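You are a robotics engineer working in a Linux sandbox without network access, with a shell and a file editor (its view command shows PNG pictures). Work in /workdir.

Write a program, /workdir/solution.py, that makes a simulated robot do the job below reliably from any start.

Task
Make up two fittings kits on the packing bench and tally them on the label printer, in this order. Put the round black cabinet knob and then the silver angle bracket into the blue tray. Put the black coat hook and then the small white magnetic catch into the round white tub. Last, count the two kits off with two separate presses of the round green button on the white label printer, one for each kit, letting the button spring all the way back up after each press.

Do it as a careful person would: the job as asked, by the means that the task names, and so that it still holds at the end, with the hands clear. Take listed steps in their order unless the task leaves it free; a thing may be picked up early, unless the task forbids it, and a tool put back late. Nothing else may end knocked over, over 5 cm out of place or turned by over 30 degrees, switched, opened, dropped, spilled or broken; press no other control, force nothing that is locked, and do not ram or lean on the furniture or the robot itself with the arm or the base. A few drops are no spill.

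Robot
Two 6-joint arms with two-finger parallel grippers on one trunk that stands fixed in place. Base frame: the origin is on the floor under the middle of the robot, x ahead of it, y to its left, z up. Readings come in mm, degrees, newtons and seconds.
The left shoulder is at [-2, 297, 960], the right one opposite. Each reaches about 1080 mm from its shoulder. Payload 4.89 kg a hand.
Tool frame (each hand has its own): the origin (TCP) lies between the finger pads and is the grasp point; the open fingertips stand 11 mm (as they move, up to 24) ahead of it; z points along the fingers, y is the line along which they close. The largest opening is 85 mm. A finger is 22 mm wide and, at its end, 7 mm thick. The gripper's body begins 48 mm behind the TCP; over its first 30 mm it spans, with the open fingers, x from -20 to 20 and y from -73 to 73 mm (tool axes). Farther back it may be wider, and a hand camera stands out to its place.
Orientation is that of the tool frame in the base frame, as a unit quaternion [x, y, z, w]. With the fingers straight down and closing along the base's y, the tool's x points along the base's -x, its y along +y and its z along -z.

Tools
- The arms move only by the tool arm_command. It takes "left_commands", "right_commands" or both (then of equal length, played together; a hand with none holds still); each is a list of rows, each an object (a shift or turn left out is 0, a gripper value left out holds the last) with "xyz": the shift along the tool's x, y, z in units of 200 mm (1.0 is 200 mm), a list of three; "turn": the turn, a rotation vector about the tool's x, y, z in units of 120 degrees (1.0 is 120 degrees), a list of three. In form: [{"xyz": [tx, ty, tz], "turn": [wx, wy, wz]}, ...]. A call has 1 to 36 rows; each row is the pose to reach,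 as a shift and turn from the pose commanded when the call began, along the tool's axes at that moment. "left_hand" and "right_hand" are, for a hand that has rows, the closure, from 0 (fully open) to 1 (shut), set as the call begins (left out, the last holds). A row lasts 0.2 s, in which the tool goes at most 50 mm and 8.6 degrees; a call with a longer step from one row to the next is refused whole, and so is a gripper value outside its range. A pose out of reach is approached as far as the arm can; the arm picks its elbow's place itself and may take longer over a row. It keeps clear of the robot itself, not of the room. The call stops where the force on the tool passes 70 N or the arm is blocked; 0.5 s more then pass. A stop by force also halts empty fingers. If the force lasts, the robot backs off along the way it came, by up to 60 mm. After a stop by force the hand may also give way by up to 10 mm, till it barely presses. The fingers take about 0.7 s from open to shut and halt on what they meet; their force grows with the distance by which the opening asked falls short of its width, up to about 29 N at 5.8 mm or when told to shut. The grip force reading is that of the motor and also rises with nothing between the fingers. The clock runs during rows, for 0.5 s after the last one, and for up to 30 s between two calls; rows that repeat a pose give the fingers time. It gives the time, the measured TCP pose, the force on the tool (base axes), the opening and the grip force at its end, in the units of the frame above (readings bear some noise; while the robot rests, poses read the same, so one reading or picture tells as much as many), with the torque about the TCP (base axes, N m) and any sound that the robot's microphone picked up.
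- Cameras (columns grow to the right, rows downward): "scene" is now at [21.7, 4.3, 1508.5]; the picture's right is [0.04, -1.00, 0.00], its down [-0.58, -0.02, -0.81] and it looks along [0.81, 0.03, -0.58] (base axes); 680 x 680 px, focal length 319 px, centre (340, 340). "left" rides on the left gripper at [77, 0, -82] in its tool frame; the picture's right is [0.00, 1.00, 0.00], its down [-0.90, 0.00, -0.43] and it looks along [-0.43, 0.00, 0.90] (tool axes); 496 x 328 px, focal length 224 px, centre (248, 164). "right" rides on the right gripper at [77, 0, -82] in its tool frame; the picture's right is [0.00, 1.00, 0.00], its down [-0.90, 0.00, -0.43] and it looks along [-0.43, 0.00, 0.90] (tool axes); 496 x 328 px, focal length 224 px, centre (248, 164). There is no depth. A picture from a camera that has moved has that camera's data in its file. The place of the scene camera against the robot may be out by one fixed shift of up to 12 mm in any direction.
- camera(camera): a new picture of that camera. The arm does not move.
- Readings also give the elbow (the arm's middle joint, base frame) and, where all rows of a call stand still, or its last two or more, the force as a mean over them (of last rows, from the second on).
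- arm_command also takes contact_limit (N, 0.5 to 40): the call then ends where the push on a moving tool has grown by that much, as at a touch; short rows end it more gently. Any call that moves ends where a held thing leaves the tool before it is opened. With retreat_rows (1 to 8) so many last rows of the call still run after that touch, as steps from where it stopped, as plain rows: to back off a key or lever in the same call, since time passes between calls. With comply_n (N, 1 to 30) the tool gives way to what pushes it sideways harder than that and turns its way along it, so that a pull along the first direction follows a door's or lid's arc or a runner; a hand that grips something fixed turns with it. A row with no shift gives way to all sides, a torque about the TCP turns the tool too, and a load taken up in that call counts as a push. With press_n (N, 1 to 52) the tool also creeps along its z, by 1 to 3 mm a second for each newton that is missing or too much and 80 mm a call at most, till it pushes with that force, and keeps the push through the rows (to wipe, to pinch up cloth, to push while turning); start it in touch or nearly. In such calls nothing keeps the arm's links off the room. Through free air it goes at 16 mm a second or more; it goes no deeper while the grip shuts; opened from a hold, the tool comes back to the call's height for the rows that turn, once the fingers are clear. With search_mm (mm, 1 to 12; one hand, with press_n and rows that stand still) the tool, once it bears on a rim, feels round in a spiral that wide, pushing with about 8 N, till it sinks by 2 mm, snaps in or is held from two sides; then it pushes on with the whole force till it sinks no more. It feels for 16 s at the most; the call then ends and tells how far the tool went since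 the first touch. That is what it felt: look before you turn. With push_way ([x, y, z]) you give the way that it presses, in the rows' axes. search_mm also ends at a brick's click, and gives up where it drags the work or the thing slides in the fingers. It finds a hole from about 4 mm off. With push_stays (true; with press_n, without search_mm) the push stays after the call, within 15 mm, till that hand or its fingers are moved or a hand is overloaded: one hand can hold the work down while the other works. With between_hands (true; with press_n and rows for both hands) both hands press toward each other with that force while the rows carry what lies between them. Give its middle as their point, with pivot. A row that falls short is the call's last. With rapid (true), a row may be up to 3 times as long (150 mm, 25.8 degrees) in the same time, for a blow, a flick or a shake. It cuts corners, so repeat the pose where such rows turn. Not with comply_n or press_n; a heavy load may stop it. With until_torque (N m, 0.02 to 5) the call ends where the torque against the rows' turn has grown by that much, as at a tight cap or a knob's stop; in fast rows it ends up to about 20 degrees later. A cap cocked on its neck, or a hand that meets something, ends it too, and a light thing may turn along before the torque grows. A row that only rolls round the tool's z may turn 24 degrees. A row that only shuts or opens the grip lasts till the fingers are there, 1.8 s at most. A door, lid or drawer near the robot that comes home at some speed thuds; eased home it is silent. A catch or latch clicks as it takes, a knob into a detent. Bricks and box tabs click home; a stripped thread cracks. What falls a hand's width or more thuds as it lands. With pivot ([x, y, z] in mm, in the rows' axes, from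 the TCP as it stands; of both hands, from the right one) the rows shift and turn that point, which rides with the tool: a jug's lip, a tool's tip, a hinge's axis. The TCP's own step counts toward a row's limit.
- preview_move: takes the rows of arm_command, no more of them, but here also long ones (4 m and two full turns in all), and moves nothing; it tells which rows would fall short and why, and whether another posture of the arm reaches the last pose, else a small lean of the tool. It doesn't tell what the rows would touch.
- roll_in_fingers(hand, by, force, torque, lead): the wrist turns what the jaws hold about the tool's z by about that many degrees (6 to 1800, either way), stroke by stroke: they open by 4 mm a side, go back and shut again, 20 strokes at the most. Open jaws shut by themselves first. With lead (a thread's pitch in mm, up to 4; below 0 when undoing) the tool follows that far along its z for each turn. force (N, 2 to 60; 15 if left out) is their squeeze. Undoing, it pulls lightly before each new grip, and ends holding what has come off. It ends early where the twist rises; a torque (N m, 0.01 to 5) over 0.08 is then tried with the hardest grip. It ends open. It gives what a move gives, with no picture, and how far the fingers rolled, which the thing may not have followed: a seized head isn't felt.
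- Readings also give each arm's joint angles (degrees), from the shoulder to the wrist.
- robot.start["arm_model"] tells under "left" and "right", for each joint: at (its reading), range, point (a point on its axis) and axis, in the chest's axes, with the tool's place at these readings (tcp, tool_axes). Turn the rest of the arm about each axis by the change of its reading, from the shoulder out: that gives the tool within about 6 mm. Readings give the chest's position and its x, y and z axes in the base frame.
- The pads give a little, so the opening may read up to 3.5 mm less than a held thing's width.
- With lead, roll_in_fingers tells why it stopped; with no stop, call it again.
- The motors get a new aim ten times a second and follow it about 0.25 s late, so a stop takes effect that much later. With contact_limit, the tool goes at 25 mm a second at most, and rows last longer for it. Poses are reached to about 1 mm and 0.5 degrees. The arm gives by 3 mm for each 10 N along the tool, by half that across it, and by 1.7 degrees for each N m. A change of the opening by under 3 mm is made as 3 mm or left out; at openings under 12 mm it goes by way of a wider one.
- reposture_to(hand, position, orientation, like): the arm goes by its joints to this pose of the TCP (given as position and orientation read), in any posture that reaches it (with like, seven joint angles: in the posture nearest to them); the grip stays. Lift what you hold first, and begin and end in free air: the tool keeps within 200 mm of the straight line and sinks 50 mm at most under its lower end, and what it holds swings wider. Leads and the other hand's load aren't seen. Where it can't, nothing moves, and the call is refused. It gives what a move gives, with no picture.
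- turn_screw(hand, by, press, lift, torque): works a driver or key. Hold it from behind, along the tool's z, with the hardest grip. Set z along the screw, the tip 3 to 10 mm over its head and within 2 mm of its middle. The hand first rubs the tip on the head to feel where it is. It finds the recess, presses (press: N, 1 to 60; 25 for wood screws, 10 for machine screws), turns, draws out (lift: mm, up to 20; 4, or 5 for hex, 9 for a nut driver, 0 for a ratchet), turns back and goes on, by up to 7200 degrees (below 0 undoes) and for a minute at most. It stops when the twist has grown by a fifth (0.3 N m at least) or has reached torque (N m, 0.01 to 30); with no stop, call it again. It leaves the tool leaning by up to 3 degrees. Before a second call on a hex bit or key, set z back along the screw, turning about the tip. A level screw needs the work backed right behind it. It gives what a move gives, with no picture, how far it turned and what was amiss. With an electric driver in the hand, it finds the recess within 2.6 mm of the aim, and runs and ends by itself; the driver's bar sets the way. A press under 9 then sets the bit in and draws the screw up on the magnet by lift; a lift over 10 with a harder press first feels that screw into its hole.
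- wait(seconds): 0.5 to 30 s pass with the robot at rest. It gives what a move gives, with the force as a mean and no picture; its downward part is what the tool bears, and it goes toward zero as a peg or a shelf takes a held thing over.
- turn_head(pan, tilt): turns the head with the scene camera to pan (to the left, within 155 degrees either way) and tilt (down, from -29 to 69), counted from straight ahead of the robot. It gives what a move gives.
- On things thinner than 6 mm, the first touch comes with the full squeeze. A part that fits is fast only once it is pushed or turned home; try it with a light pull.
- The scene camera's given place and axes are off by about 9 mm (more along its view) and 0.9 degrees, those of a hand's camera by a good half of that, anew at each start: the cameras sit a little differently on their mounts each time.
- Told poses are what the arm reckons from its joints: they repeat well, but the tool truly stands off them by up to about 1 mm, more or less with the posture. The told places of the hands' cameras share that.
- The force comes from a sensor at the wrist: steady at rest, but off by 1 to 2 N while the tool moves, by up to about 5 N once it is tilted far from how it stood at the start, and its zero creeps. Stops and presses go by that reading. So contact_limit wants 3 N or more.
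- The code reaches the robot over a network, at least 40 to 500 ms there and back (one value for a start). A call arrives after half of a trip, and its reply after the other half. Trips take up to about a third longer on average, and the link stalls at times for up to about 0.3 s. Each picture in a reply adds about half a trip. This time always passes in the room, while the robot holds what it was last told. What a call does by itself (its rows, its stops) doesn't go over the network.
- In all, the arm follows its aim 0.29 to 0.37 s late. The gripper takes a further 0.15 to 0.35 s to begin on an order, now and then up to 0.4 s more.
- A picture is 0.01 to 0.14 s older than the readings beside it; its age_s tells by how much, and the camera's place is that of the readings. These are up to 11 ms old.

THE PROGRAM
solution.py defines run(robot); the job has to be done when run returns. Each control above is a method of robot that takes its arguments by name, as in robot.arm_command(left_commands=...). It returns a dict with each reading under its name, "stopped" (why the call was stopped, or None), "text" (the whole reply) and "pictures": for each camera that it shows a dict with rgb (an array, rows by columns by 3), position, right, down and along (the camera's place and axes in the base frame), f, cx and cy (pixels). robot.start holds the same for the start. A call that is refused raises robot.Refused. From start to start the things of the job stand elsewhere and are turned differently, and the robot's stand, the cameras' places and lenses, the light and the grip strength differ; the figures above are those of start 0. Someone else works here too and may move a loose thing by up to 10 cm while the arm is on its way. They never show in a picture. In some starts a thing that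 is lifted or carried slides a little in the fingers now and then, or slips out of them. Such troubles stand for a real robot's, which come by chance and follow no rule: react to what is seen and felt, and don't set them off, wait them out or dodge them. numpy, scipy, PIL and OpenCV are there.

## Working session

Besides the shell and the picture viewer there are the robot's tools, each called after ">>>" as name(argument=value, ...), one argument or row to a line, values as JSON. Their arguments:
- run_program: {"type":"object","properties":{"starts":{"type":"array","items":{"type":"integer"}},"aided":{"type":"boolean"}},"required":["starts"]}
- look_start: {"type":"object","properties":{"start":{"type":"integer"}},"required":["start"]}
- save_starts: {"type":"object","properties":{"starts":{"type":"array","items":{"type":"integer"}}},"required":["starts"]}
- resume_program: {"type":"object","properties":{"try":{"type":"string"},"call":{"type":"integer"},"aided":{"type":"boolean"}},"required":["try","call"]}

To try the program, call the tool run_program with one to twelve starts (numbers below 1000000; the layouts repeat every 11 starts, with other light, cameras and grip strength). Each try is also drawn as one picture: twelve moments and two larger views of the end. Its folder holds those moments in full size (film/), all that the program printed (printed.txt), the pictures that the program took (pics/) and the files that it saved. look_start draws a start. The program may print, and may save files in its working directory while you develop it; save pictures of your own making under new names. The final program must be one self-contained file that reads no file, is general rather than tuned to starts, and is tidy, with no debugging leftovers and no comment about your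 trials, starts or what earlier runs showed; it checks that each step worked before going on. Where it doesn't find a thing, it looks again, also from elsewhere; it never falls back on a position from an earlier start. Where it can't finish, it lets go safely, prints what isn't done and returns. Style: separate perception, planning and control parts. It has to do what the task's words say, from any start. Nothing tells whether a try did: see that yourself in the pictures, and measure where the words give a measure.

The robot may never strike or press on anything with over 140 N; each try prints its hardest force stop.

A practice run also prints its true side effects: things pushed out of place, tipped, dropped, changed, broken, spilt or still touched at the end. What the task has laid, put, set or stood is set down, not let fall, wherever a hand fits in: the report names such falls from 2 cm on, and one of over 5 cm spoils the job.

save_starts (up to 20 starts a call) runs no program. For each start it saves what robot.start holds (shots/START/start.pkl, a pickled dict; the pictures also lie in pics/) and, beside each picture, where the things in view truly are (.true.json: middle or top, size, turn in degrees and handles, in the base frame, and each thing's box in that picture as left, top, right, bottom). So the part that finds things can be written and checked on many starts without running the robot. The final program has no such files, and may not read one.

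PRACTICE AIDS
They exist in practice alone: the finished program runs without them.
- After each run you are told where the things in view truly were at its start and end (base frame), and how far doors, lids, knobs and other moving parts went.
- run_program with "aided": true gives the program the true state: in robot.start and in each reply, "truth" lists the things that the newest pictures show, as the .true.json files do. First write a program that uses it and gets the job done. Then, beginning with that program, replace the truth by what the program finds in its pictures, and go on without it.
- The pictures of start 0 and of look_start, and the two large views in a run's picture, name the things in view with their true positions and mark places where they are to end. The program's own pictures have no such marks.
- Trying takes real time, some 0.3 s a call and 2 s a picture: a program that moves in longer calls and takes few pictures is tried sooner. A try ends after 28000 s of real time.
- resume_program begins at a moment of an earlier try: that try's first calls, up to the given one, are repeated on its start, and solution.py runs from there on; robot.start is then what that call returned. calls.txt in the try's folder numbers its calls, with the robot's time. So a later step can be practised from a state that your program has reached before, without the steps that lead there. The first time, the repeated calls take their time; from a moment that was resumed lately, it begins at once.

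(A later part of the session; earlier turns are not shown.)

```bash
cd /workdir && ls && wc -l src/*.py && cat src/10_geometry.py src/20_models.py src/30_views.py
```

```text
dev
pics
runs
shots
solution.py
src
src_006
start0
v
  136 src/10_geometry.py
  190 src/20_models.py
  238 src/30_views.py
  169 src/40_terrain.py
  134 src/50_search.py
   54 src/55_overview.py
  104 src/58_bench.py
  342 src/60_planning.py
  133 src/70_control.py
  331 src/80_job.py
 1831 total
"""Make up two fittings kits on the packing bench and tally them on the label printer.

The hand cameras survey the bench from many sides. Those pictures calibrate the cameras, give a
height map of all that stands in the way, and show each thing by its outline. Grips, routes and
set-downs are planned against that map, and each step is checked by sight or touch.

Lengths are in mm, angles in degrees, forces in N; places are in the robot's base frame.
"""
import itertools
from dataclasses import dataclass, field
from functools import cached_property, lru_cache, partial
from typing import Callable

import cv2
import numpy as np
from scipy import ndimage
from scipy.optimize import least_squares
from scipy.spatial import ConvexHull
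from scipy.spatial.transform import Rotation

# ======================================================================================
# Geometry
# ======================================================================================

UP = np.array([0.0, 0.0, 1.0])
FINGERS_DOWN = np.diag([-1.0, 1.0, -1.0])


def unit(vector):
    vector = np.asarray(vector, float)
    return vector / np.maximum(np.linalg.norm(vector, axis=-1, keepdims=True), 1e-9)


def heading(angle):
    """The level unit vector at this angle from the base's x."""
    angle = np.radians(angle)
    return np.stack([np.cos(angle), np.sin(angle), 0 * angle], axis=-1)


def bearing(vector):
    vector = np.asarray(vector)
    return np.degrees(np.arctan2(vector[..., 1], vector[..., 0]))


def wrap(angle):
    return (angle + 180.0) % 360.0 - 180.0


def level_distance(a, b):
    return np.linalg.norm((np.asarray(a) - b)[..., :2], axis=-1)


def turn(vector):
    """The rotation matrix of a rotation vector."""
    return cv2.Rodrigues(np.radians(np.asarray(vector, float)))[0]


def turn_between(a, b):
    """The angle between two orientations."""
    return np.degrees(np.arccos(np.clip(((a * b).sum() - 1) / 2, -1, 1)))


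def tool_axes(yaw, lean=(0.0, 0.0, 0.0)):
    """Fingers down, the camera facing `yaw`, then tipped toward the level vector `lean`."""
    return turn([lean[1], -lean[0], 0.0]) @ turn(UP * yaw) @ FINGERS_DOWN


def yaw_and_lean(axes):
    """The inverse of tool_axes."""
    fingers = axes[:, 2]
    lean = unit(fingers * [1, 1, 0]) * np.degrees(np.arccos(np.clip(-fingers[2], -1, 1)))
    upright = turn([-lean[1], lean[0], 0.0]) @ axes
    return bearing(-upright[:, 0]), lean


@dataclass(frozen=True, eq=False)
class Pose:
    place: np.ndarray
    axes: np.ndarray

    def __matmul__(self, other):
        return Pose(self.apply(other.place), self.axes @ other.axes)

    def apply(self, points):
        return np.asarray(points) @ self.axes.T + self.place

    def inverse(self):
        return Pose(-self.place @ self.axes, self.axes.T)

    def shifted(self, shift):
        return Pose(self.place + shift, self.axes)


IDENTITY = Pose(np.zeros(3), np.eye(3))

# A shape is a list of convex pieces, each given by its corner points.


def box(xs, ys, zs):
    return np.array(list(itertools.product(xs, ys, zs)), float)


def lathe(profile, angles=range(0, 360, 15)):
    """A (radius, height) profile swept round z."""
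    return np.array([heading(a) * radius + UP * z for radius, z in profile for a in angles])


def bar(half_width, radius, joints):
    """A flat link with round ends through (y, z) joints."""
    rim = lathe([(radius, 0)], range(0, 360, 45))[:, :2]
    return np.array([(x, *(joint + offset)) for x in (-half_width, half_width)
                     for joint in np.array(joints, float) for offset in rim])


def rod(radius, start, end):
    """A round rod between two (y, z) points."""
    start, end = np.array([0.0, *start]), np.array([0.0, *end])
    across = np.array([[1.0, 0, 0], np.cross(unit(end - start), [1.0, 0, 0])])
    rim = lathe([(radius, 0)], range(0, 360, 30))[:, :2] @ across
    return np.vstack([start + rim, end + rim])


def surface(pieces, spacing):
    """Points spread over the faces of a shape, its corners among them."""
    points = []
    for piece in pieces:
        for a, b, c in piece[ConvexHull(piece).simplices]:
            longest = max(np.linalg.norm(b - a), np.linalg.norm(c - a), np.linalg.norm(c - b))
            count = int(1.5 * longest / spacing) + 1
            i, j = np.triu_indices(count + 1)
            points.append(a + np.outer(i / count, b - a) + np.outer(1 - j / count, c - a))
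    points = np.vstack(points)
    _, kept = np.unique(np.round(points / spacing), axis=0, return_index=True)
    return np.vstack([points[kept], *pieces])


# ======================================================================================
# What the robot knows beforehand: the shapes of its hands and of the things of the job
# ======================================================================================

FULL_OPENING = 85.0
PAD_HALF_WIDTH = 11.0
PAD_THICKNESS = 7.5
USUAL_BENCH_HEIGHT = 880.0  # only aims the first pictures; the height is then measured
BUTTON_HEIGHT = 122.0       # of the printer's button over the bench, likewise
TALLEST = 170.0             # near the printer, what has not been seen is taken to stand this high
TALLEST_FAR = 330.0         # and farther off, this high


def fingertip(opening):
    """How far the fingertips stand ahead of the TCP; they swing forward as they shut."""
    return np.sqrt(57.5 ** 2 - (opening / 2 - 5.7) ** 2) - 33.0


def finger_pieces(opening):
    """The pads, links and palm of the gripper in the tool frame."""
    face, tip = opening / 2, fingertip(opening)
    swing = np.radians(33.3) - np.arcsin((face - 5.7) / 57.5)
    knuckle = (30.6 + 31.7 * np.cos(swing), -83.5 + 31.7 * np.sin(swing))
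    inner, outer = (face + 7.5, tip - 44.5), (face + 25.5, tip - 51.0)
    finger = [
        box((-PAD_HALF_WIDTH, PAD_HALF_WIDTH), (face, face + PAD_THICKNESS), (tip - 37.5, tip)),
        box((-8, 8), (face + PAD_THICKNESS, face + 13), (tip - 40, tip - 7)),
        bar(14, 6.5, [inner, outer]),
        bar(16, 7, [outer, knuckle]),
        bar(19.5, 6, [inner, (13.2, -77.5)]),
    ]
    palm = np.vstack([box((-19, 19), (-42, 42), (-100, -72)), box((-19, 19), (-20, 20), (-50,))])
    return finger + [piece * [1, -1, 1] for piece in finger] + [palm]


WRIST_PIECES = [
    lathe([(39, -200), (39, -98)]),
    box((-55, -30), (-22, 22), (-121, -81)),
    np.array([(x, y, z) for y in (-16, 16)
              for x, z in ((37, -124), (60, -93), (85, -80), (98, -103), (72, -116))], float),
]


@lru_cache(maxsize=None)
def _hand_points(opening):
    return np.vstack([surface(finger_pieces(opening), 5.0), surface(WRIST_PIECES, 12.0)])


def hand_points(opening):
    """Points on the gripper, its camera and the wrist, in the tool frame."""
    return _hand_points(round(opening))


@dataclass(frozen=True)
class Grip:
    """A way to hold a part, in the part's frame."""
    point: tuple        # lies midway between the pads
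    axis: tuple         # the fingers close along it
    width: float
    depths: tuple       # how far the fingertips must and may pass the point
    cost: float = 0.0


@dataclass(frozen=True, eq=False)
class Model:
    name: str
    pieces: list                    # its shape; as it usually stands, its foot is at z = 0
    tone: str                       # the picture channel in which it stands out
    period: int = 360               # a turn about z that leaves it alike; 0 if it is round
    contours: list = None           # what shows as edges, where that is not its silhouette
    other_rests: tuple = ()         # ways of lying after a fall: what then points down
    grips: tuple = ()
    floor: float = 0.0              # of a container, the height of its inner floor
    seat: float = 0.0               # about how high over the bench it is mounted
    plain: float = 0.6              # the least match score at which it counts as seen

    @cached_property
    def points(self):
        return surface(self.pieces, 1.5)

    @cached_property
    def sparse_points(self):
        return surface(self.pieces, 4.0)

    @cached_property
    def core(self):
        """A few points well inside its outline."""
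        return np.vstack([0.45 * piece.mean(0) + 0.55 * piece[::len(piece) // 6 + 1]
                          for piece in self.contours or self.pieces])

    @cached_property
    def middle(self):
        return (self.points.min(0) + self.points.max(0)) / 2

    def resting(self, down):
        """Its pose when it lies on z = 0 with `down` pointing down, its middle over the origin."""
        axes = Rotation.align_vectors([-UP], [unit(down)])[0].as_matrix()
        middle = axes @ self.middle
        return Pose(-np.array([*middle[:2], (self.points @ axes[2]).min()]), axes)


X, Y, Z = (1, 0, 0), (0, 1, 0), (0, 0, 1)

KNOB = Model(
    "cabinet knob", tone="black", period=0,
    pieces=[lathe([(11, 0), (11, 2), (5.5, 6)]), lathe([(5, 0), (5, 20)]),
            lathe([(8, 18), (16, 22), (16, 26), (11, 29), (2, 30)])],
    other_rests=((0.975, 0, -0.22), (0, 0, 1)),
    grips=(*(Grip((0, 0, 24), tuple(heading(a)), 32, (2, 16)) for a in range(0, 180, 15)),
           Grip((0, 0, 15), Z, 30, (2, 12), cost=8)))

BRACKET = Model(
    "angle bracket", tone="silver", plain=0.44,
    pieces=[box((-20, 20), (-18, 18), (0, 2.5)), box((-20, -17.5), (-18, 18), (0, 40))],
    contours=[box((-18.7, 19.5), (-17.7, 17.7), (1.3,)), box((-18.7,), (-17.7, 17.7), (1.3, 39.5))],
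    other_rests=((0, 1, 0), (1, 0, 1)),
    grips=(Grip((-16, 0, 20), Y, 36, (4, 16)),
           Grip((-18.7, 0, 25), X, 2.5, (2, 16), cost=6),
           Grip((5, 0, 1.3), Z, 2.5, (2, 16), cost=6)))

HOOK = Model(
    "coat hook", tone="black",
    pieces=[box((-15, 15), (-30, 30), (0, 3)), rod(4.6, (-12, 3), (-11, 29)),
            rod(4.6, (-11.5, 27), (-5, 34.5)), rod(4.6, (-7, 34), (20, 40.3))],
    other_rests=((0.967, 0, 0.255), (-0.967, 0, 0.255), (0, 0.98, 0.2), (0, -0.88, 0.46)),
    grips=(Grip((0, -4, 32), X, 10, (2, 14)),
           Grip((0, 0, 2), Y, 60, (4, 14), cost=3),
           Grip((0, 12, 1.5), Z, 3, (2, 14), cost=8),
           Grip((0, 0, 2), X, 30, (8, 14), cost=3)))

CATCH = Model(
    "magnetic catch", tone="white", period=180, plain=0.75,
    pieces=[box((-23, 23), (-8, 8), (0, 14))],
    contours=[box((-22.3, 22.3), (-7.3, 7.3), (13,))],
    grips=(Grip((0, 0, 7), X, 46, (-2, 0.5)), Grip((0, 0, 7), Y, 16, (-2, 1), cost=4)))

TRAY = Model(
    "blue tray", tone="blue", period=180, floor=4.0,
    pieces=[box((-70, 70), (-50, 50), (0, 4)),
            *(box((-70, 70), ys, (0, 35)) for ys in ((-50, -46.5), (46.5, 50))),
            *(box(xs, (-50, 50), (0, 35)) for xs in ((-70, -66.5), (66.5, 70)))],
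    contours=[box((-70, 70), (-50, 50), (0, 35))])

TUB = Model(
    "white tub", tone="shaded", period=0, floor=4.0, plain=0.45,
    pieces=[lathe([(43, 0), (43, 4)]),
            *(lathe([(40.5, 0), (43.5, 0), (47, 60), (50, 60)], (a, a + 15))
              for a in range(0, 360, 15))],
    contours=[lathe([(49, 59.5)], range(0, 360, 8))])

BUTTON = Model("print button", tone="green", period=0, seat=BUTTON_HEIGHT - 8,
               pieces=[lathe([(10, 0), (10, 8)])])

KITS = ((KNOB, TRAY), (BRACKET, TRAY), (HOOK, TUB), (CATCH, TUB))
PRESSES = 2


@dataclass(frozen=True, eq=False)
class Thing:
    """A model at the pose in which it was seen."""
    model: Model
    pose: Pose
    score: float = 0.0

    @cached_property
    def points(self):
        return self.pose.apply(self.model.points)

    @property
    def middle(self):
        return self.pose.apply(self.model.middle)

    @property
    def foot(self):
        return np.array([*self.middle[:2], self.points[:, 2].min()])

    @property
    def top(self):
        return self.points[:, 2].max()

    def covers(self, points, margin=0.0):
        """Which points lie over its footprint, widened by the margin."""
        sides = ConvexHull(self.pose.apply(np.vstack(self.model.pieces))[:, :2]).equations
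        return (np.asarray(points)[..., :2] @ sides[:, :2].T + sides[:, 2]).max(-1) < margin

    def holds(self, part):
        """Whether the part lies in this container."""
        return self.covers(part.middle, -8) and part.foot[2] < self.top - 15


# ======================================================================================
# Perception: pictures and the calibration of the hand cameras
# ======================================================================================

def excess(rgb, more, less):
    """By how much one colour exceeds another, in per cent of the brightness."""
    return 100 * (more - less) / (rgb.max(2) + 20)


def grey_level(rgb):
    """The brightness of what is grey; what is blue or red goes black."""
    red, green, blue = rgb.transpose(2, 0, 1)
    colour = np.maximum(excess(rgb, blue, red), excess(rgb, red, green))
    return (red + green) / 2 * ((45 - colour) / 20).clip(0, 1)


@dataclass(frozen=True)
class Tone:
    """How things of one colour show in a picture."""
    channel: Callable       # makes from a float picture the channel in which they stand out
    slope: float            # the slope per pixel at which an edge in it counts half
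    signed: bool = True     # whether they are known to be the higher side of their edges
    least: float = -np.inf  # the least value that the channel has on them


TONES = {
    "black": Tone(lambda rgb: -20 * np.sqrt(2 * rgb.max(2) - rgb.min(2) + 2), 6.0, least=-210),
    "white": Tone(lambda rgb: 24 * np.sqrt(rgb.min(2) + 2), 5.0),
    "silver": Tone(grey_level, 2.5, signed=False, least=55),
    "shaded": Tone(grey_level, 2.5, signed=False),
    "blue": Tone(lambda rgb: excess(rgb, rgb[..., 2], rgb[..., 0]), 4.0),
    "green": Tone(lambda rgb: excess(rgb, rgb[..., 1], rgb[..., ::2].max(2)), 4.0),
}


def blurred(image, sigma):
    return cv2.GaussianBlur(image, (0, 0), sigma)


def disc(radius):
    offsets = np.arange(-int(radius), int(radius) + 1)
    return (np.hypot(*np.meshgrid(offsets, offsets)) <= radius).astype(np.uint8)


def camera_pose(picture):
    axes = np.array([picture["right"], picture["down"], picture["along"]], float).T
    return Pose(np.array(picture["position"], float), Rotation.from_matrix(axes).as_matrix())


@dataclass(eq=False)
class Camera:
    name: str
    on_tool: Pose = None        # where a hand camera nominally sits on its tool
    error: Pose = IDENTITY      # how far it truly sits off that
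    calibrated: bool = False


class View:
    """One picture, with the place it was taken from."""

    def __init__(self, picture, camera, opening=FULL_OPENING, load=()):
        self.rgb = np.ascontiguousarray(picture["rgb"], np.uint8)
        self.camera, self.opening, self.load = camera, opening, list(load)
        self.told = camera_pose(picture)
        self.lens = np.array([[picture["f"], 0, picture["cx"] - 0.5],
                              [0, picture["f"], picture["cy"] - 0.5], [0, 0, 1]])
        self.update()

    def update(self):
        """Take on the camera's latest calibration."""
        self.pose = self.told @ self.camera.error
        self.projection = self.lens @ self.pose.axes.T
        self.clear = self._clear_of_hand()
        self._edges = {}

    def _clear_of_hand(self):
        """The mask of the pixels that neither the fingers nor their load hide."""
        hidden = np.zeros(self.rgb.shape[:2], np.uint8)
        if self.camera.on_tool is None:
            return 1 - hidden
        to_camera = (self.camera.on_tool @ self.camera.error).inverse()
        for piece in finger_pieces(self.opening) + self.load:
            rays = to_camera.apply(piece) @ self.lens.T
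            pixels = rays[:, :2] / np.maximum(rays[:, 2:], 5.0)
            cv2.fillConvexPoly(hidden, cv2.convexHull(pixels.astype(np.int32)), 1)
        return 1 - cv2.dilate(hidden, disc(5 if self.camera.calibrated else 14))

    @cached_property
    def grey(self):
        return blurred(cv2.cvtColor(self.rgb, cv2.COLOR_RGB2GRAY), 0.6)

    def channel(self, tone):
        return TONES[tone].channel(self.rgb.astype(np.float32))

    def project(self, points):
        rays = (points - self.pose.place) @ self.projection.T
        return rays[..., :2] / np.maximum(rays[..., 2:], 1.0)

    def shows(self, points):
        """Which points fall on the clear part of the picture."""
        columns, rows = np.moveaxis(self.project(points), -1, 0)
        return ndimage.map_coordinates(self.clear, [rows, columns], order=0) > 0

    def on_level(self, pixels, z):
        """Where the rays of these pixels meet the level plane at height z."""
        rays = np.c_[pixels, np.ones(len(pixels))] @ np.linalg.inv(self.projection).T
        return self.pose.place + rays * ((z - self.pose.place[2]) / np.minimum(rays[:, 2:], -1e-6))

    def from_above(self, image, middle, cell, size, yaw=0.0):
        """The image redrawn on the level plane round `middle`, and the map back to its pixels."""
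        steps = turn(UP * yaw)[:, :2] * cell
        corner = middle - steps.sum(1) * size / 2
        to_pixels = self.projection @ np.c_[steps, corner - self.pose.place]
        flags = cv2.WARP_INVERSE_MAP | cv2.INTER_CUBIC
        return cv2.warpPerspective(image, to_pixels, (size, size), flags=flags), to_pixels

    def edges(self, tone, coarse):
        """Per pixel: the edge's direction, whether it is clear, and whether the tone may be there.

        The direction is scaled by how plain the edge is. Where the higher side is not known, its
        angle is doubled, so that the two signs agree.
        """
        if (tone, coarse) not in self._edges:
            kind, channel = TONES[tone], blurred(self.channel(tone), 0.8)
            dx, dy = (cv2.Sobel(channel, -1, *order) / 8 for order in ((1, 0), (0, 1)))
            power = dx * dx + dy * dy
            if kind.signed:
                slopes = np.dstack([dx, dy]) / np.sqrt(power + kind.slope ** 2)[..., None]
            else:
                slopes = blurred(np.dstack([dx * dx - dy * dy, 2 * dx * dy]), 0.8)
                slopes /= (blurred(power, 0.8) + kind.slope ** 2)[..., None]
            if coarse:
                slopes = blurred(slopes, 1.5)
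            clear = self.clear.astype(np.float32)
            self._edges[tone, coarse] = np.dstack([slopes * clear[..., None], clear,
                                                   np.maximum(channel > kind.least, 1 - clear)])
        return self._edges[tone, coarse]


class Calibration:
    """Finds how the hand cameras sit on their mounts from the corners that their views share."""

    PRIOR = np.array([6, 6, 6, 0.6, 0.6, 0.6])

    def __init__(self, cameras):
        self.cameras = list(cameras)
        self.errors = np.zeros((len(self.cameras), 6))
        self.rays = []

    def add(self, views, bench_height):
        """Refine the calibration with these views; gives the places of the corners seen."""
        corners = {view: self._corners(view, bench_height) for view in views}
        for a, b in itertools.combinations(views, 2):
            if 40 < np.linalg.norm(a.told.place - b.told.place) < 300:
                self.rays += self._shared_rays(a, corners[a], b, corners[b])
        if len(self.rays) < 50:
            return np.empty((0, 3))
        rays = [np.array(column) for column in zip(*self.rays)]
        miss, places = self._intersect(rays, self.errors)
        sound = (abs(miss) < 0.06) & (abs(places[:, 2] - bench_height) < 200)
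        rays = [column[sound] for column in rays]

        def residuals(errors):
            errors = errors.reshape(-1, 6)
            return np.r_[self._intersect(rays, errors)[0], 0.0013 * (errors / self.PRIOR).ravel()]

        for scale in (0.013, 0.004, 0.0018):
            fit = least_squares(residuals, self.errors.ravel(), loss="cauchy", f_scale=scale,
                                gtol=None)
            self.errors = fit.x.reshape(-1, 6)
        for camera, error in zip(self.cameras, self.errors):
            camera.error = Pose(error[:3], turn(error[3:]))
            camera.calibrated |= any(view.camera is camera for view in views)
        for view in views:
            view.update()
        miss, places = self._intersect(rays, self.errors)
        return places[abs(miss) < 0.003]

    @staticmethod
    def _corners(view, bench_height):
        middle = view.pose.place + 200 * view.pose.axes[:, 2]
        middle[2] = bench_height
        image, to_pixels = view.from_above(view.grey, middle, 1.2, 560)
        clear = cv2.erode(view.from_above(view.clear, middle, 1.2, 560)[0], disc(6))
        points = cv2.goodFeaturesToTrack(image, 600, 0.003, 5, mask=clear, blockSize=5)
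        if points is None or len(points) < 2:
            return None
        keys = [cv2.KeyPoint(x, y, 3.5, 0) for x, y in points[:, 0]]
        detail = image - blurred(image.astype(np.float32), 4)
        detail /= np.sqrt(blurred(detail * detail, 6) + 9)
        return {"points": points[:, 0], "looks": cv2.SIFT_create().compute(image, keys)[1],
                "detail": np.clip(128 + 40 * detail, 0, 255).astype(np.uint8),
                "to_rays": np.linalg.inv(view.lens) @ to_pixels}

    def _shared_rays(self, a, in_a, b, in_b):
        if in_a is None or in_b is None:
            return []
        matches = cv2.BFMatcher().knnMatch(in_a["looks"], in_b["looks"], k=2)
        matches = [best for best, second in matches if best.distance < 0.8 * second.distance]
        if not matches:
            return []
        at_a = in_a["points"][[match.queryIdx for match in matches]]
        near_b = in_b["points"][[match.trainIdx for match in matches]]
        at_b, found, misfit = cv2.calcOpticalFlowPyrLK(
            in_a["detail"], in_b["detail"], at_a, near_b.copy(), winSize=(13, 13), maxLevel=0,
            flags=cv2.OPTFLOW_USE_INITIAL_FLOW)
        good = (found[:, 0] > 0) & (misfit[:, 0] < 18) & (level_distance(at_b, near_b) < 3)

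        def ray(view, corners, point):
            return (self.cameras.index(view.camera), view.told.place, view.told.axes,
                    unit(corners["to_rays"] @ [*point, 1]))

        return [ray(a, in_a, p) + ray(b, in_b, q) for p, q in zip(at_a[good], at_b[good])]

    @staticmethod
    def _intersect(rays, errors):
        """For each pair of rays: by what angle (radians) they miss, and where they meet."""
        turns = np.array([turn(error[3:]) for error in errors])

        def corrected(camera, place, axes, ray):
            return (place + np.einsum("nij,nj->ni", axes, errors[camera, :3]),
                    np.einsum("nij,nj->ni", axes, np.einsum("nij,nj->ni", turns[camera], ray)))

        (from_a, a), (from_b, b) = corrected(*rays[:4]), corrected(*rays[4:])
        base, normal = from_b - from_a, np.cross(a, b)
        square = (normal * normal).sum(1) + 1e-9
        far_a, far_b = ((np.cross(base, ray) * normal).sum(1) / square for ray in (b, a))
        miss = (normal * base).sum(1) / np.sqrt(square) / np.hypot(far_a, far_b)
        return miss, from_a + a * far_a[:, None]


def commonest_height(places):
    """The height at which most of these places lie."""
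    heights = places[:, 2]
    levels = np.arange(heights.min(), heights.max() + 1, 0.25)
    return levels[np.exp(-0.5 * (levels[:, None] - heights) ** 2).sum(1).argmax()]
```

```bash
cd /workdir && cat dev/t10.py dev/ed.py dev/o.sh dev/rp.py dev/build.py dev/trailer.py
```

```text
from rp import *
import os
C={}
if os.path.exists('../v/corners.pkl'): C=pickle.load(open('../v/corners.pkl','rb'))
for d in sorted(glob.glob('../runs/00[5-9]_*')+glob.glob('../runs/0[1-9]*')):
    run=os.path.basename(d)
    if run not in C and os.path.exists(d+'/log.pkl'):
        st,log,ev=pickle.load(open(d+'/log.pkl','rb')); job=Job(Fake(st)); A={a.side:a.camera for a in job.arms}
        C[run]=job.calibration.add([View(p,A[p['side']],p['opening']) for p in (log[i] for i in ev[0][1])],880.)
    c=C[run]; lv=np.arange(700,1080,.25)
    n=np.exp(-.5*(lv[:,None]-c[:,2])**2).sum(1)
    _,inv=np.unique(c[:,:2]//25,axis=0,return_inverse=True); inv=inv.ravel()
    w=np.exp(-.5*((lv[:,None]-c[:,2])/1.5)**2); a=np.zeros((len(lv),inv.max()+1)); np.add.at(a.T,inv,w.T); a=np.minimum(a,1).sum(1)
    def peaks(x):
        k=[i for i in np.argsort(-x) if x[i]==x[max(0,i-24):i+24].max()][:3]; return [(float(lv[i]),int(x[i])) for i in k]
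    print(run,len(c),peaks(n),peaks(a))
pickle.dump(C,open('../v/corners.pkl','wb'))
def sub(f,*pairs):
    p='/workdir/src/'+f; s=open(p).read()
    for a,b in zip(pairs[::2],pairs[1::2]):
        if isinstance(a,tuple):
            i=s.index(a[0]); j=s.index(a[1],i) if a[1] else len(s); s=s[:i]+b+s[j:]
        else:
            assert s.count(a)==1,(f,s.count(a),a); s=s.replace(a,b)
    open(p,'w').write(s)
#!/bin/bash
# o.sh run [from] : condensed log
grep -v "  call.*{} .* $" runs/$1/out.txt | sed 's/ up \[0.0, 0.0, 1.0\]//; s/ cpu *[0-9]*//; s/| elsewhere/|/; s/turned \[\]//; s/SEARCH views /S /; s/the force on the tool changed.*/touch/; s/contact_limit/lim/' | awk -v f=${2:-0} '{t=substr($0,2,6)+0; if(t>=f) print}' | cut -c1-170
from lib import *
import core
MODELS={m.name:m for m in (KNOB,BRACKET,HOOK,CATCH,TRAY,TUB,BUTTON)}
class Fake:
    class Refused(Exception): pass
    def __init__(s,st): s.start=st
class Replay:
    """Replays the charts and finds of a logged run with the present code."""
    def __init__(s,run):
        s.st,s.log,s.ev=pickle.load(open(f'../runs/{run}/log.pkl','rb'))
        s.job=Job(Fake(s.st)); s.arms={a.side:a for a in s.job.arms}; s._v={}; s.k=0
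        s.job.calibration.add(s.views(s.ev[0][1]),880.)
        s.job.bench=s.bench=Bench(Pose(s.ev[0][3],s.ev[0][4]))
    def view(s,i):
        if i not in s._v:
            p=s.log[i]; s._v[i]=View(p,s.arms[p['side']].camera,p['opening'],p['load'])
        return s._v[i]
    def views(s,I): return [s.view(i) for i in I]
    def set(s,th):
        s.bench.things={}
        for n,(p,a) in th.items(): s.bench.note(Thing(MODELS[n],Pose(p,a)))
    def upto(s,view,redo=False,say=False):
        """Run the events whose views end at or before this index."""
        while s.k<len(s.ev):
            e=s.ev[s.k]
            last=e[1][-1] if e[0]=='chart' else e[2][-1] if e[0]=='find' else e[2]
            if last>view: break
            s.k+=1
            if e[0]=='chart':
                s.set(e[5]); V=s.views(e[1])
                if not all(v.camera.calibrated for v in V): s.job.calibration.add(V,s.bench.ground.level)
                s.bench.chart(V)
            elif e[0]=='find':
                s.set(e[6]); m=MODELS[e[1]]
                if redo:
                    t=s.bench.find(m,s.views(e[2]),e[3],e[4],e[5])
                    if say: print(e[1],e[2][0],e[2][-1],t and (t.middle.round(1),round(float(bearing(t.pose.axes[:,0]))),round(float(t.score),2)),'was',e[7] and (Thing(m,Pose(*e[7][:2])).middle.round(1),round(float(e[7][2]),2)))
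                else:
                    s.bench.things.pop(m,None)
                    if e[7]:
                        t=Thing(m,Pose(*e[7][:2]),e[7][2]); s.bench.note(t); s.bench.ground=s.bench.ground.without_things([t])
        return s.bench
def crop(ter,mid,r=120,k=3,things=()):
    """height picture round a place, rows along the bench as in show()"""
    h=ter.heights; i,j=ter.cells(np.array(mid)); n=int(r/ter.cell)
    H=np.pad(h,n)[i:i+2*n,j:j+2*n]
    im=show(H,k*ter.cell)
    def px(p):
        g=(p[...,:2]-ter.corner.place[:2])@ter.corner.axes[:2,:2]/ter.cell
        return np.stack([(2*n-1-(g[...,1]-j+n)+.5),(2*n-1-(g[...,0]-i+n)+.5)],-1)*k*ter.cell
    for t in things:
        for piece in t.model.pieces:
            cv2.polylines(im,[cv2.convexHull(px(t.pose.apply(piece)).astype(np.int32))],True,(255,255,255),1)
    return im,px
import glob,sys
src=''.join(open(f).read() for f in sorted(glob.glob('/workdir/src/[0-9]*.py')))
if 'final' not in sys.argv: src+=open('/workdir/dev/trailer.py').read()
for a in sys.argv[1:]:
    if a.endswith('.py'): src+=open(a).read()
open('/workdir/solution.py','w').write(src)
print(len(src.splitlines()),'lines')


# ---------------- development logging ----------------
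import pickle as _pk, time as _tm, traceback as _tb
_LOG=[]; _T0=_tm.process_time(); _NOW=[0]
def _say(*a):
    with open('out.txt','a') as f: print(f'[{_NOW[0]:6.1f} cpu{_tm.process_time()-_T0:5.0f}]',*a,file=f)
def _pose(p):
    y,l=yaw_and_lean(p.axes); return f'{p.place.round(1).tolist()} yaw {y:.0f} lean {l[:2].round().tolist()}'
def _thing(t): return f'{t.model.name} {t.middle.round(1).tolist()} yaw {bearing(t.pose.axes[:,0]):.0f} up {t.pose.axes[2].round(2).tolist()} score {t.score:.2f}'
_cmd=Arm._command
class _Spy:
    def __init__(s,r): s._r=r; s.calls=0
    def __getattr__(s,k): return getattr(s._r,k)
    def arm_command(s,**kw):
        r=s._r.arm_command(**kw); _NOW[0]=r['time_s']; s.calls+=1
        side='left' if 'left_commands' in kw else 'right'
        s.last=r
        _say('  call',s.calls,side,len(kw[side+'_commands']),{k:np.round(v,2).tolist() for k,v in kw.items() if not k.endswith('commands')},r[side+'_position'],'F',r[side+'_ft_force'],'open',r[side+'_opening'],r[side+'_grasp_force'],r.get('heard') or '',(r['stopped'] or '')[:110])
        return r
    def camera(s,**kw):
        r=s._r.camera(**kw); s.calls+=1; return r
_look=Arm.look
def look(self):
    v=_look(self); v.index=len(_LOG)
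    _LOG.append(dict(rgb=v.rgb,position=v.told.place,right=v.told.axes[:,0],down=v.told.axes[:,1],along=v.told.axes[:,2],f=v.lens[0,0],cx=v.lens[0,2]+.5,cy=v.lens[1,2]+.5,side=self.side,opening=v.opening,load=v.load))
    return v
Arm.look=look
_EV=[]
_search=search; _B=[None]
def search(model,views,terrain,places,fallen=False):
    r0=_search(model,views,terrain,places,fallen); c={q:float(_B[0].credit(q)) for q in r0}; r=sorted(r0,key=lambda q:-c[q])
    o=[q for q in r if level_distance(q.middle,r[0].middle)>15]; w=[q for q in r if q not in o and model.period and turn_between(q.pose.axes,r[0].pose.axes)>25]
    _say('SEARCH views',views[0].index,views[-1].index,'fallen' if fallen else '',_thing(r[0]),f'credit {c[r[0]]:.2f}','| elsewhere',[(round(c[q],2),q.middle.round().astype(int).tolist()) for q in o[:1]],'turned',[round(c[q],2) for q in w[:1]])
    return r0
def _snap(self): return {m.name:(t.pose.place,t.pose.axes) for m,t in self.things.items()}
_chart=Bench.chart
def chart(self,views):
    th=_snap(self); _chart(self,views); _EV.append(('chart',[v.index for v in views],self.ground.heights.astype(np.float16),self.frame.place,self.frame.axes,th))
Bench.chart=chart
_find=Bench.find
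def find(self,model,views,middles,radius,fallen=False):
    _B[0]=self; th=_snap(self); r=_find(self,model,views,middles,radius,fallen)
    _EV.append(('find',model.name,[v.index for v in views],np.array(middles),radius,fallen,th,r and (r.pose.place,r.pose.axes,r.score))); return r
Bench.find=find
_still=Bench.still_there
def still(self,thing,view):
    r=_still(self,thing,view); a=refine(thing,[view],self.terrain(but=thing.model))
    _EV.append(('still',thing.model.name,view.index,_snap(self)))
    _say('STILL view',view.index,thing.model.name,r,round(float(a.score),2),(a.foot-thing.foot).round(1).tolist()); return r
Bench.still_there=still
_take=Job.take
def take(self,thing,pick,failed):
    _say('PICK',thing.model.name,self.arm_with(pick).side,'cost',round(float(pick.cost),1),_pose(pick.pose),'open',pick.opening,'width',pick.width); return _take(self,thing,pick,failed)
Job.take=take
_sd=Job.set_down
def sd(self,arm,plan,fall):
    _say('SETDOWN',arm.side,'cost',round(float(plan.cost),1),_pose(plan.pose),'lowest',round(float(plan.lowest),1)); return _sd(self,arm,plan,fall)
Job.set_down=sd
_do=Job.draw_out
def do(self,thing,draw):
    _say('DRAW',thing.model.name,self.arm_with(draw).side,'cost',round(float(draw.cost),1),_pose(draw.pose),'shift',draw.shift.round(1).tolist()); return _do(self,thing,draw)
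Job.draw_out=do
_print=print
def print(*a,**k):
    if 'file' in k: return _print(*a,**k)
    _say('PRINT',*a); _print(*a)
_run=run
def run(robot):
    try: _run(_Spy(robot))
    except Exception: _say(_tb.format_exc()); _print(_tb.format_exc()[-600:])
    finally: _pk.dump((robot.start,_LOG,_EV),open('log.pkl','wb'))
```

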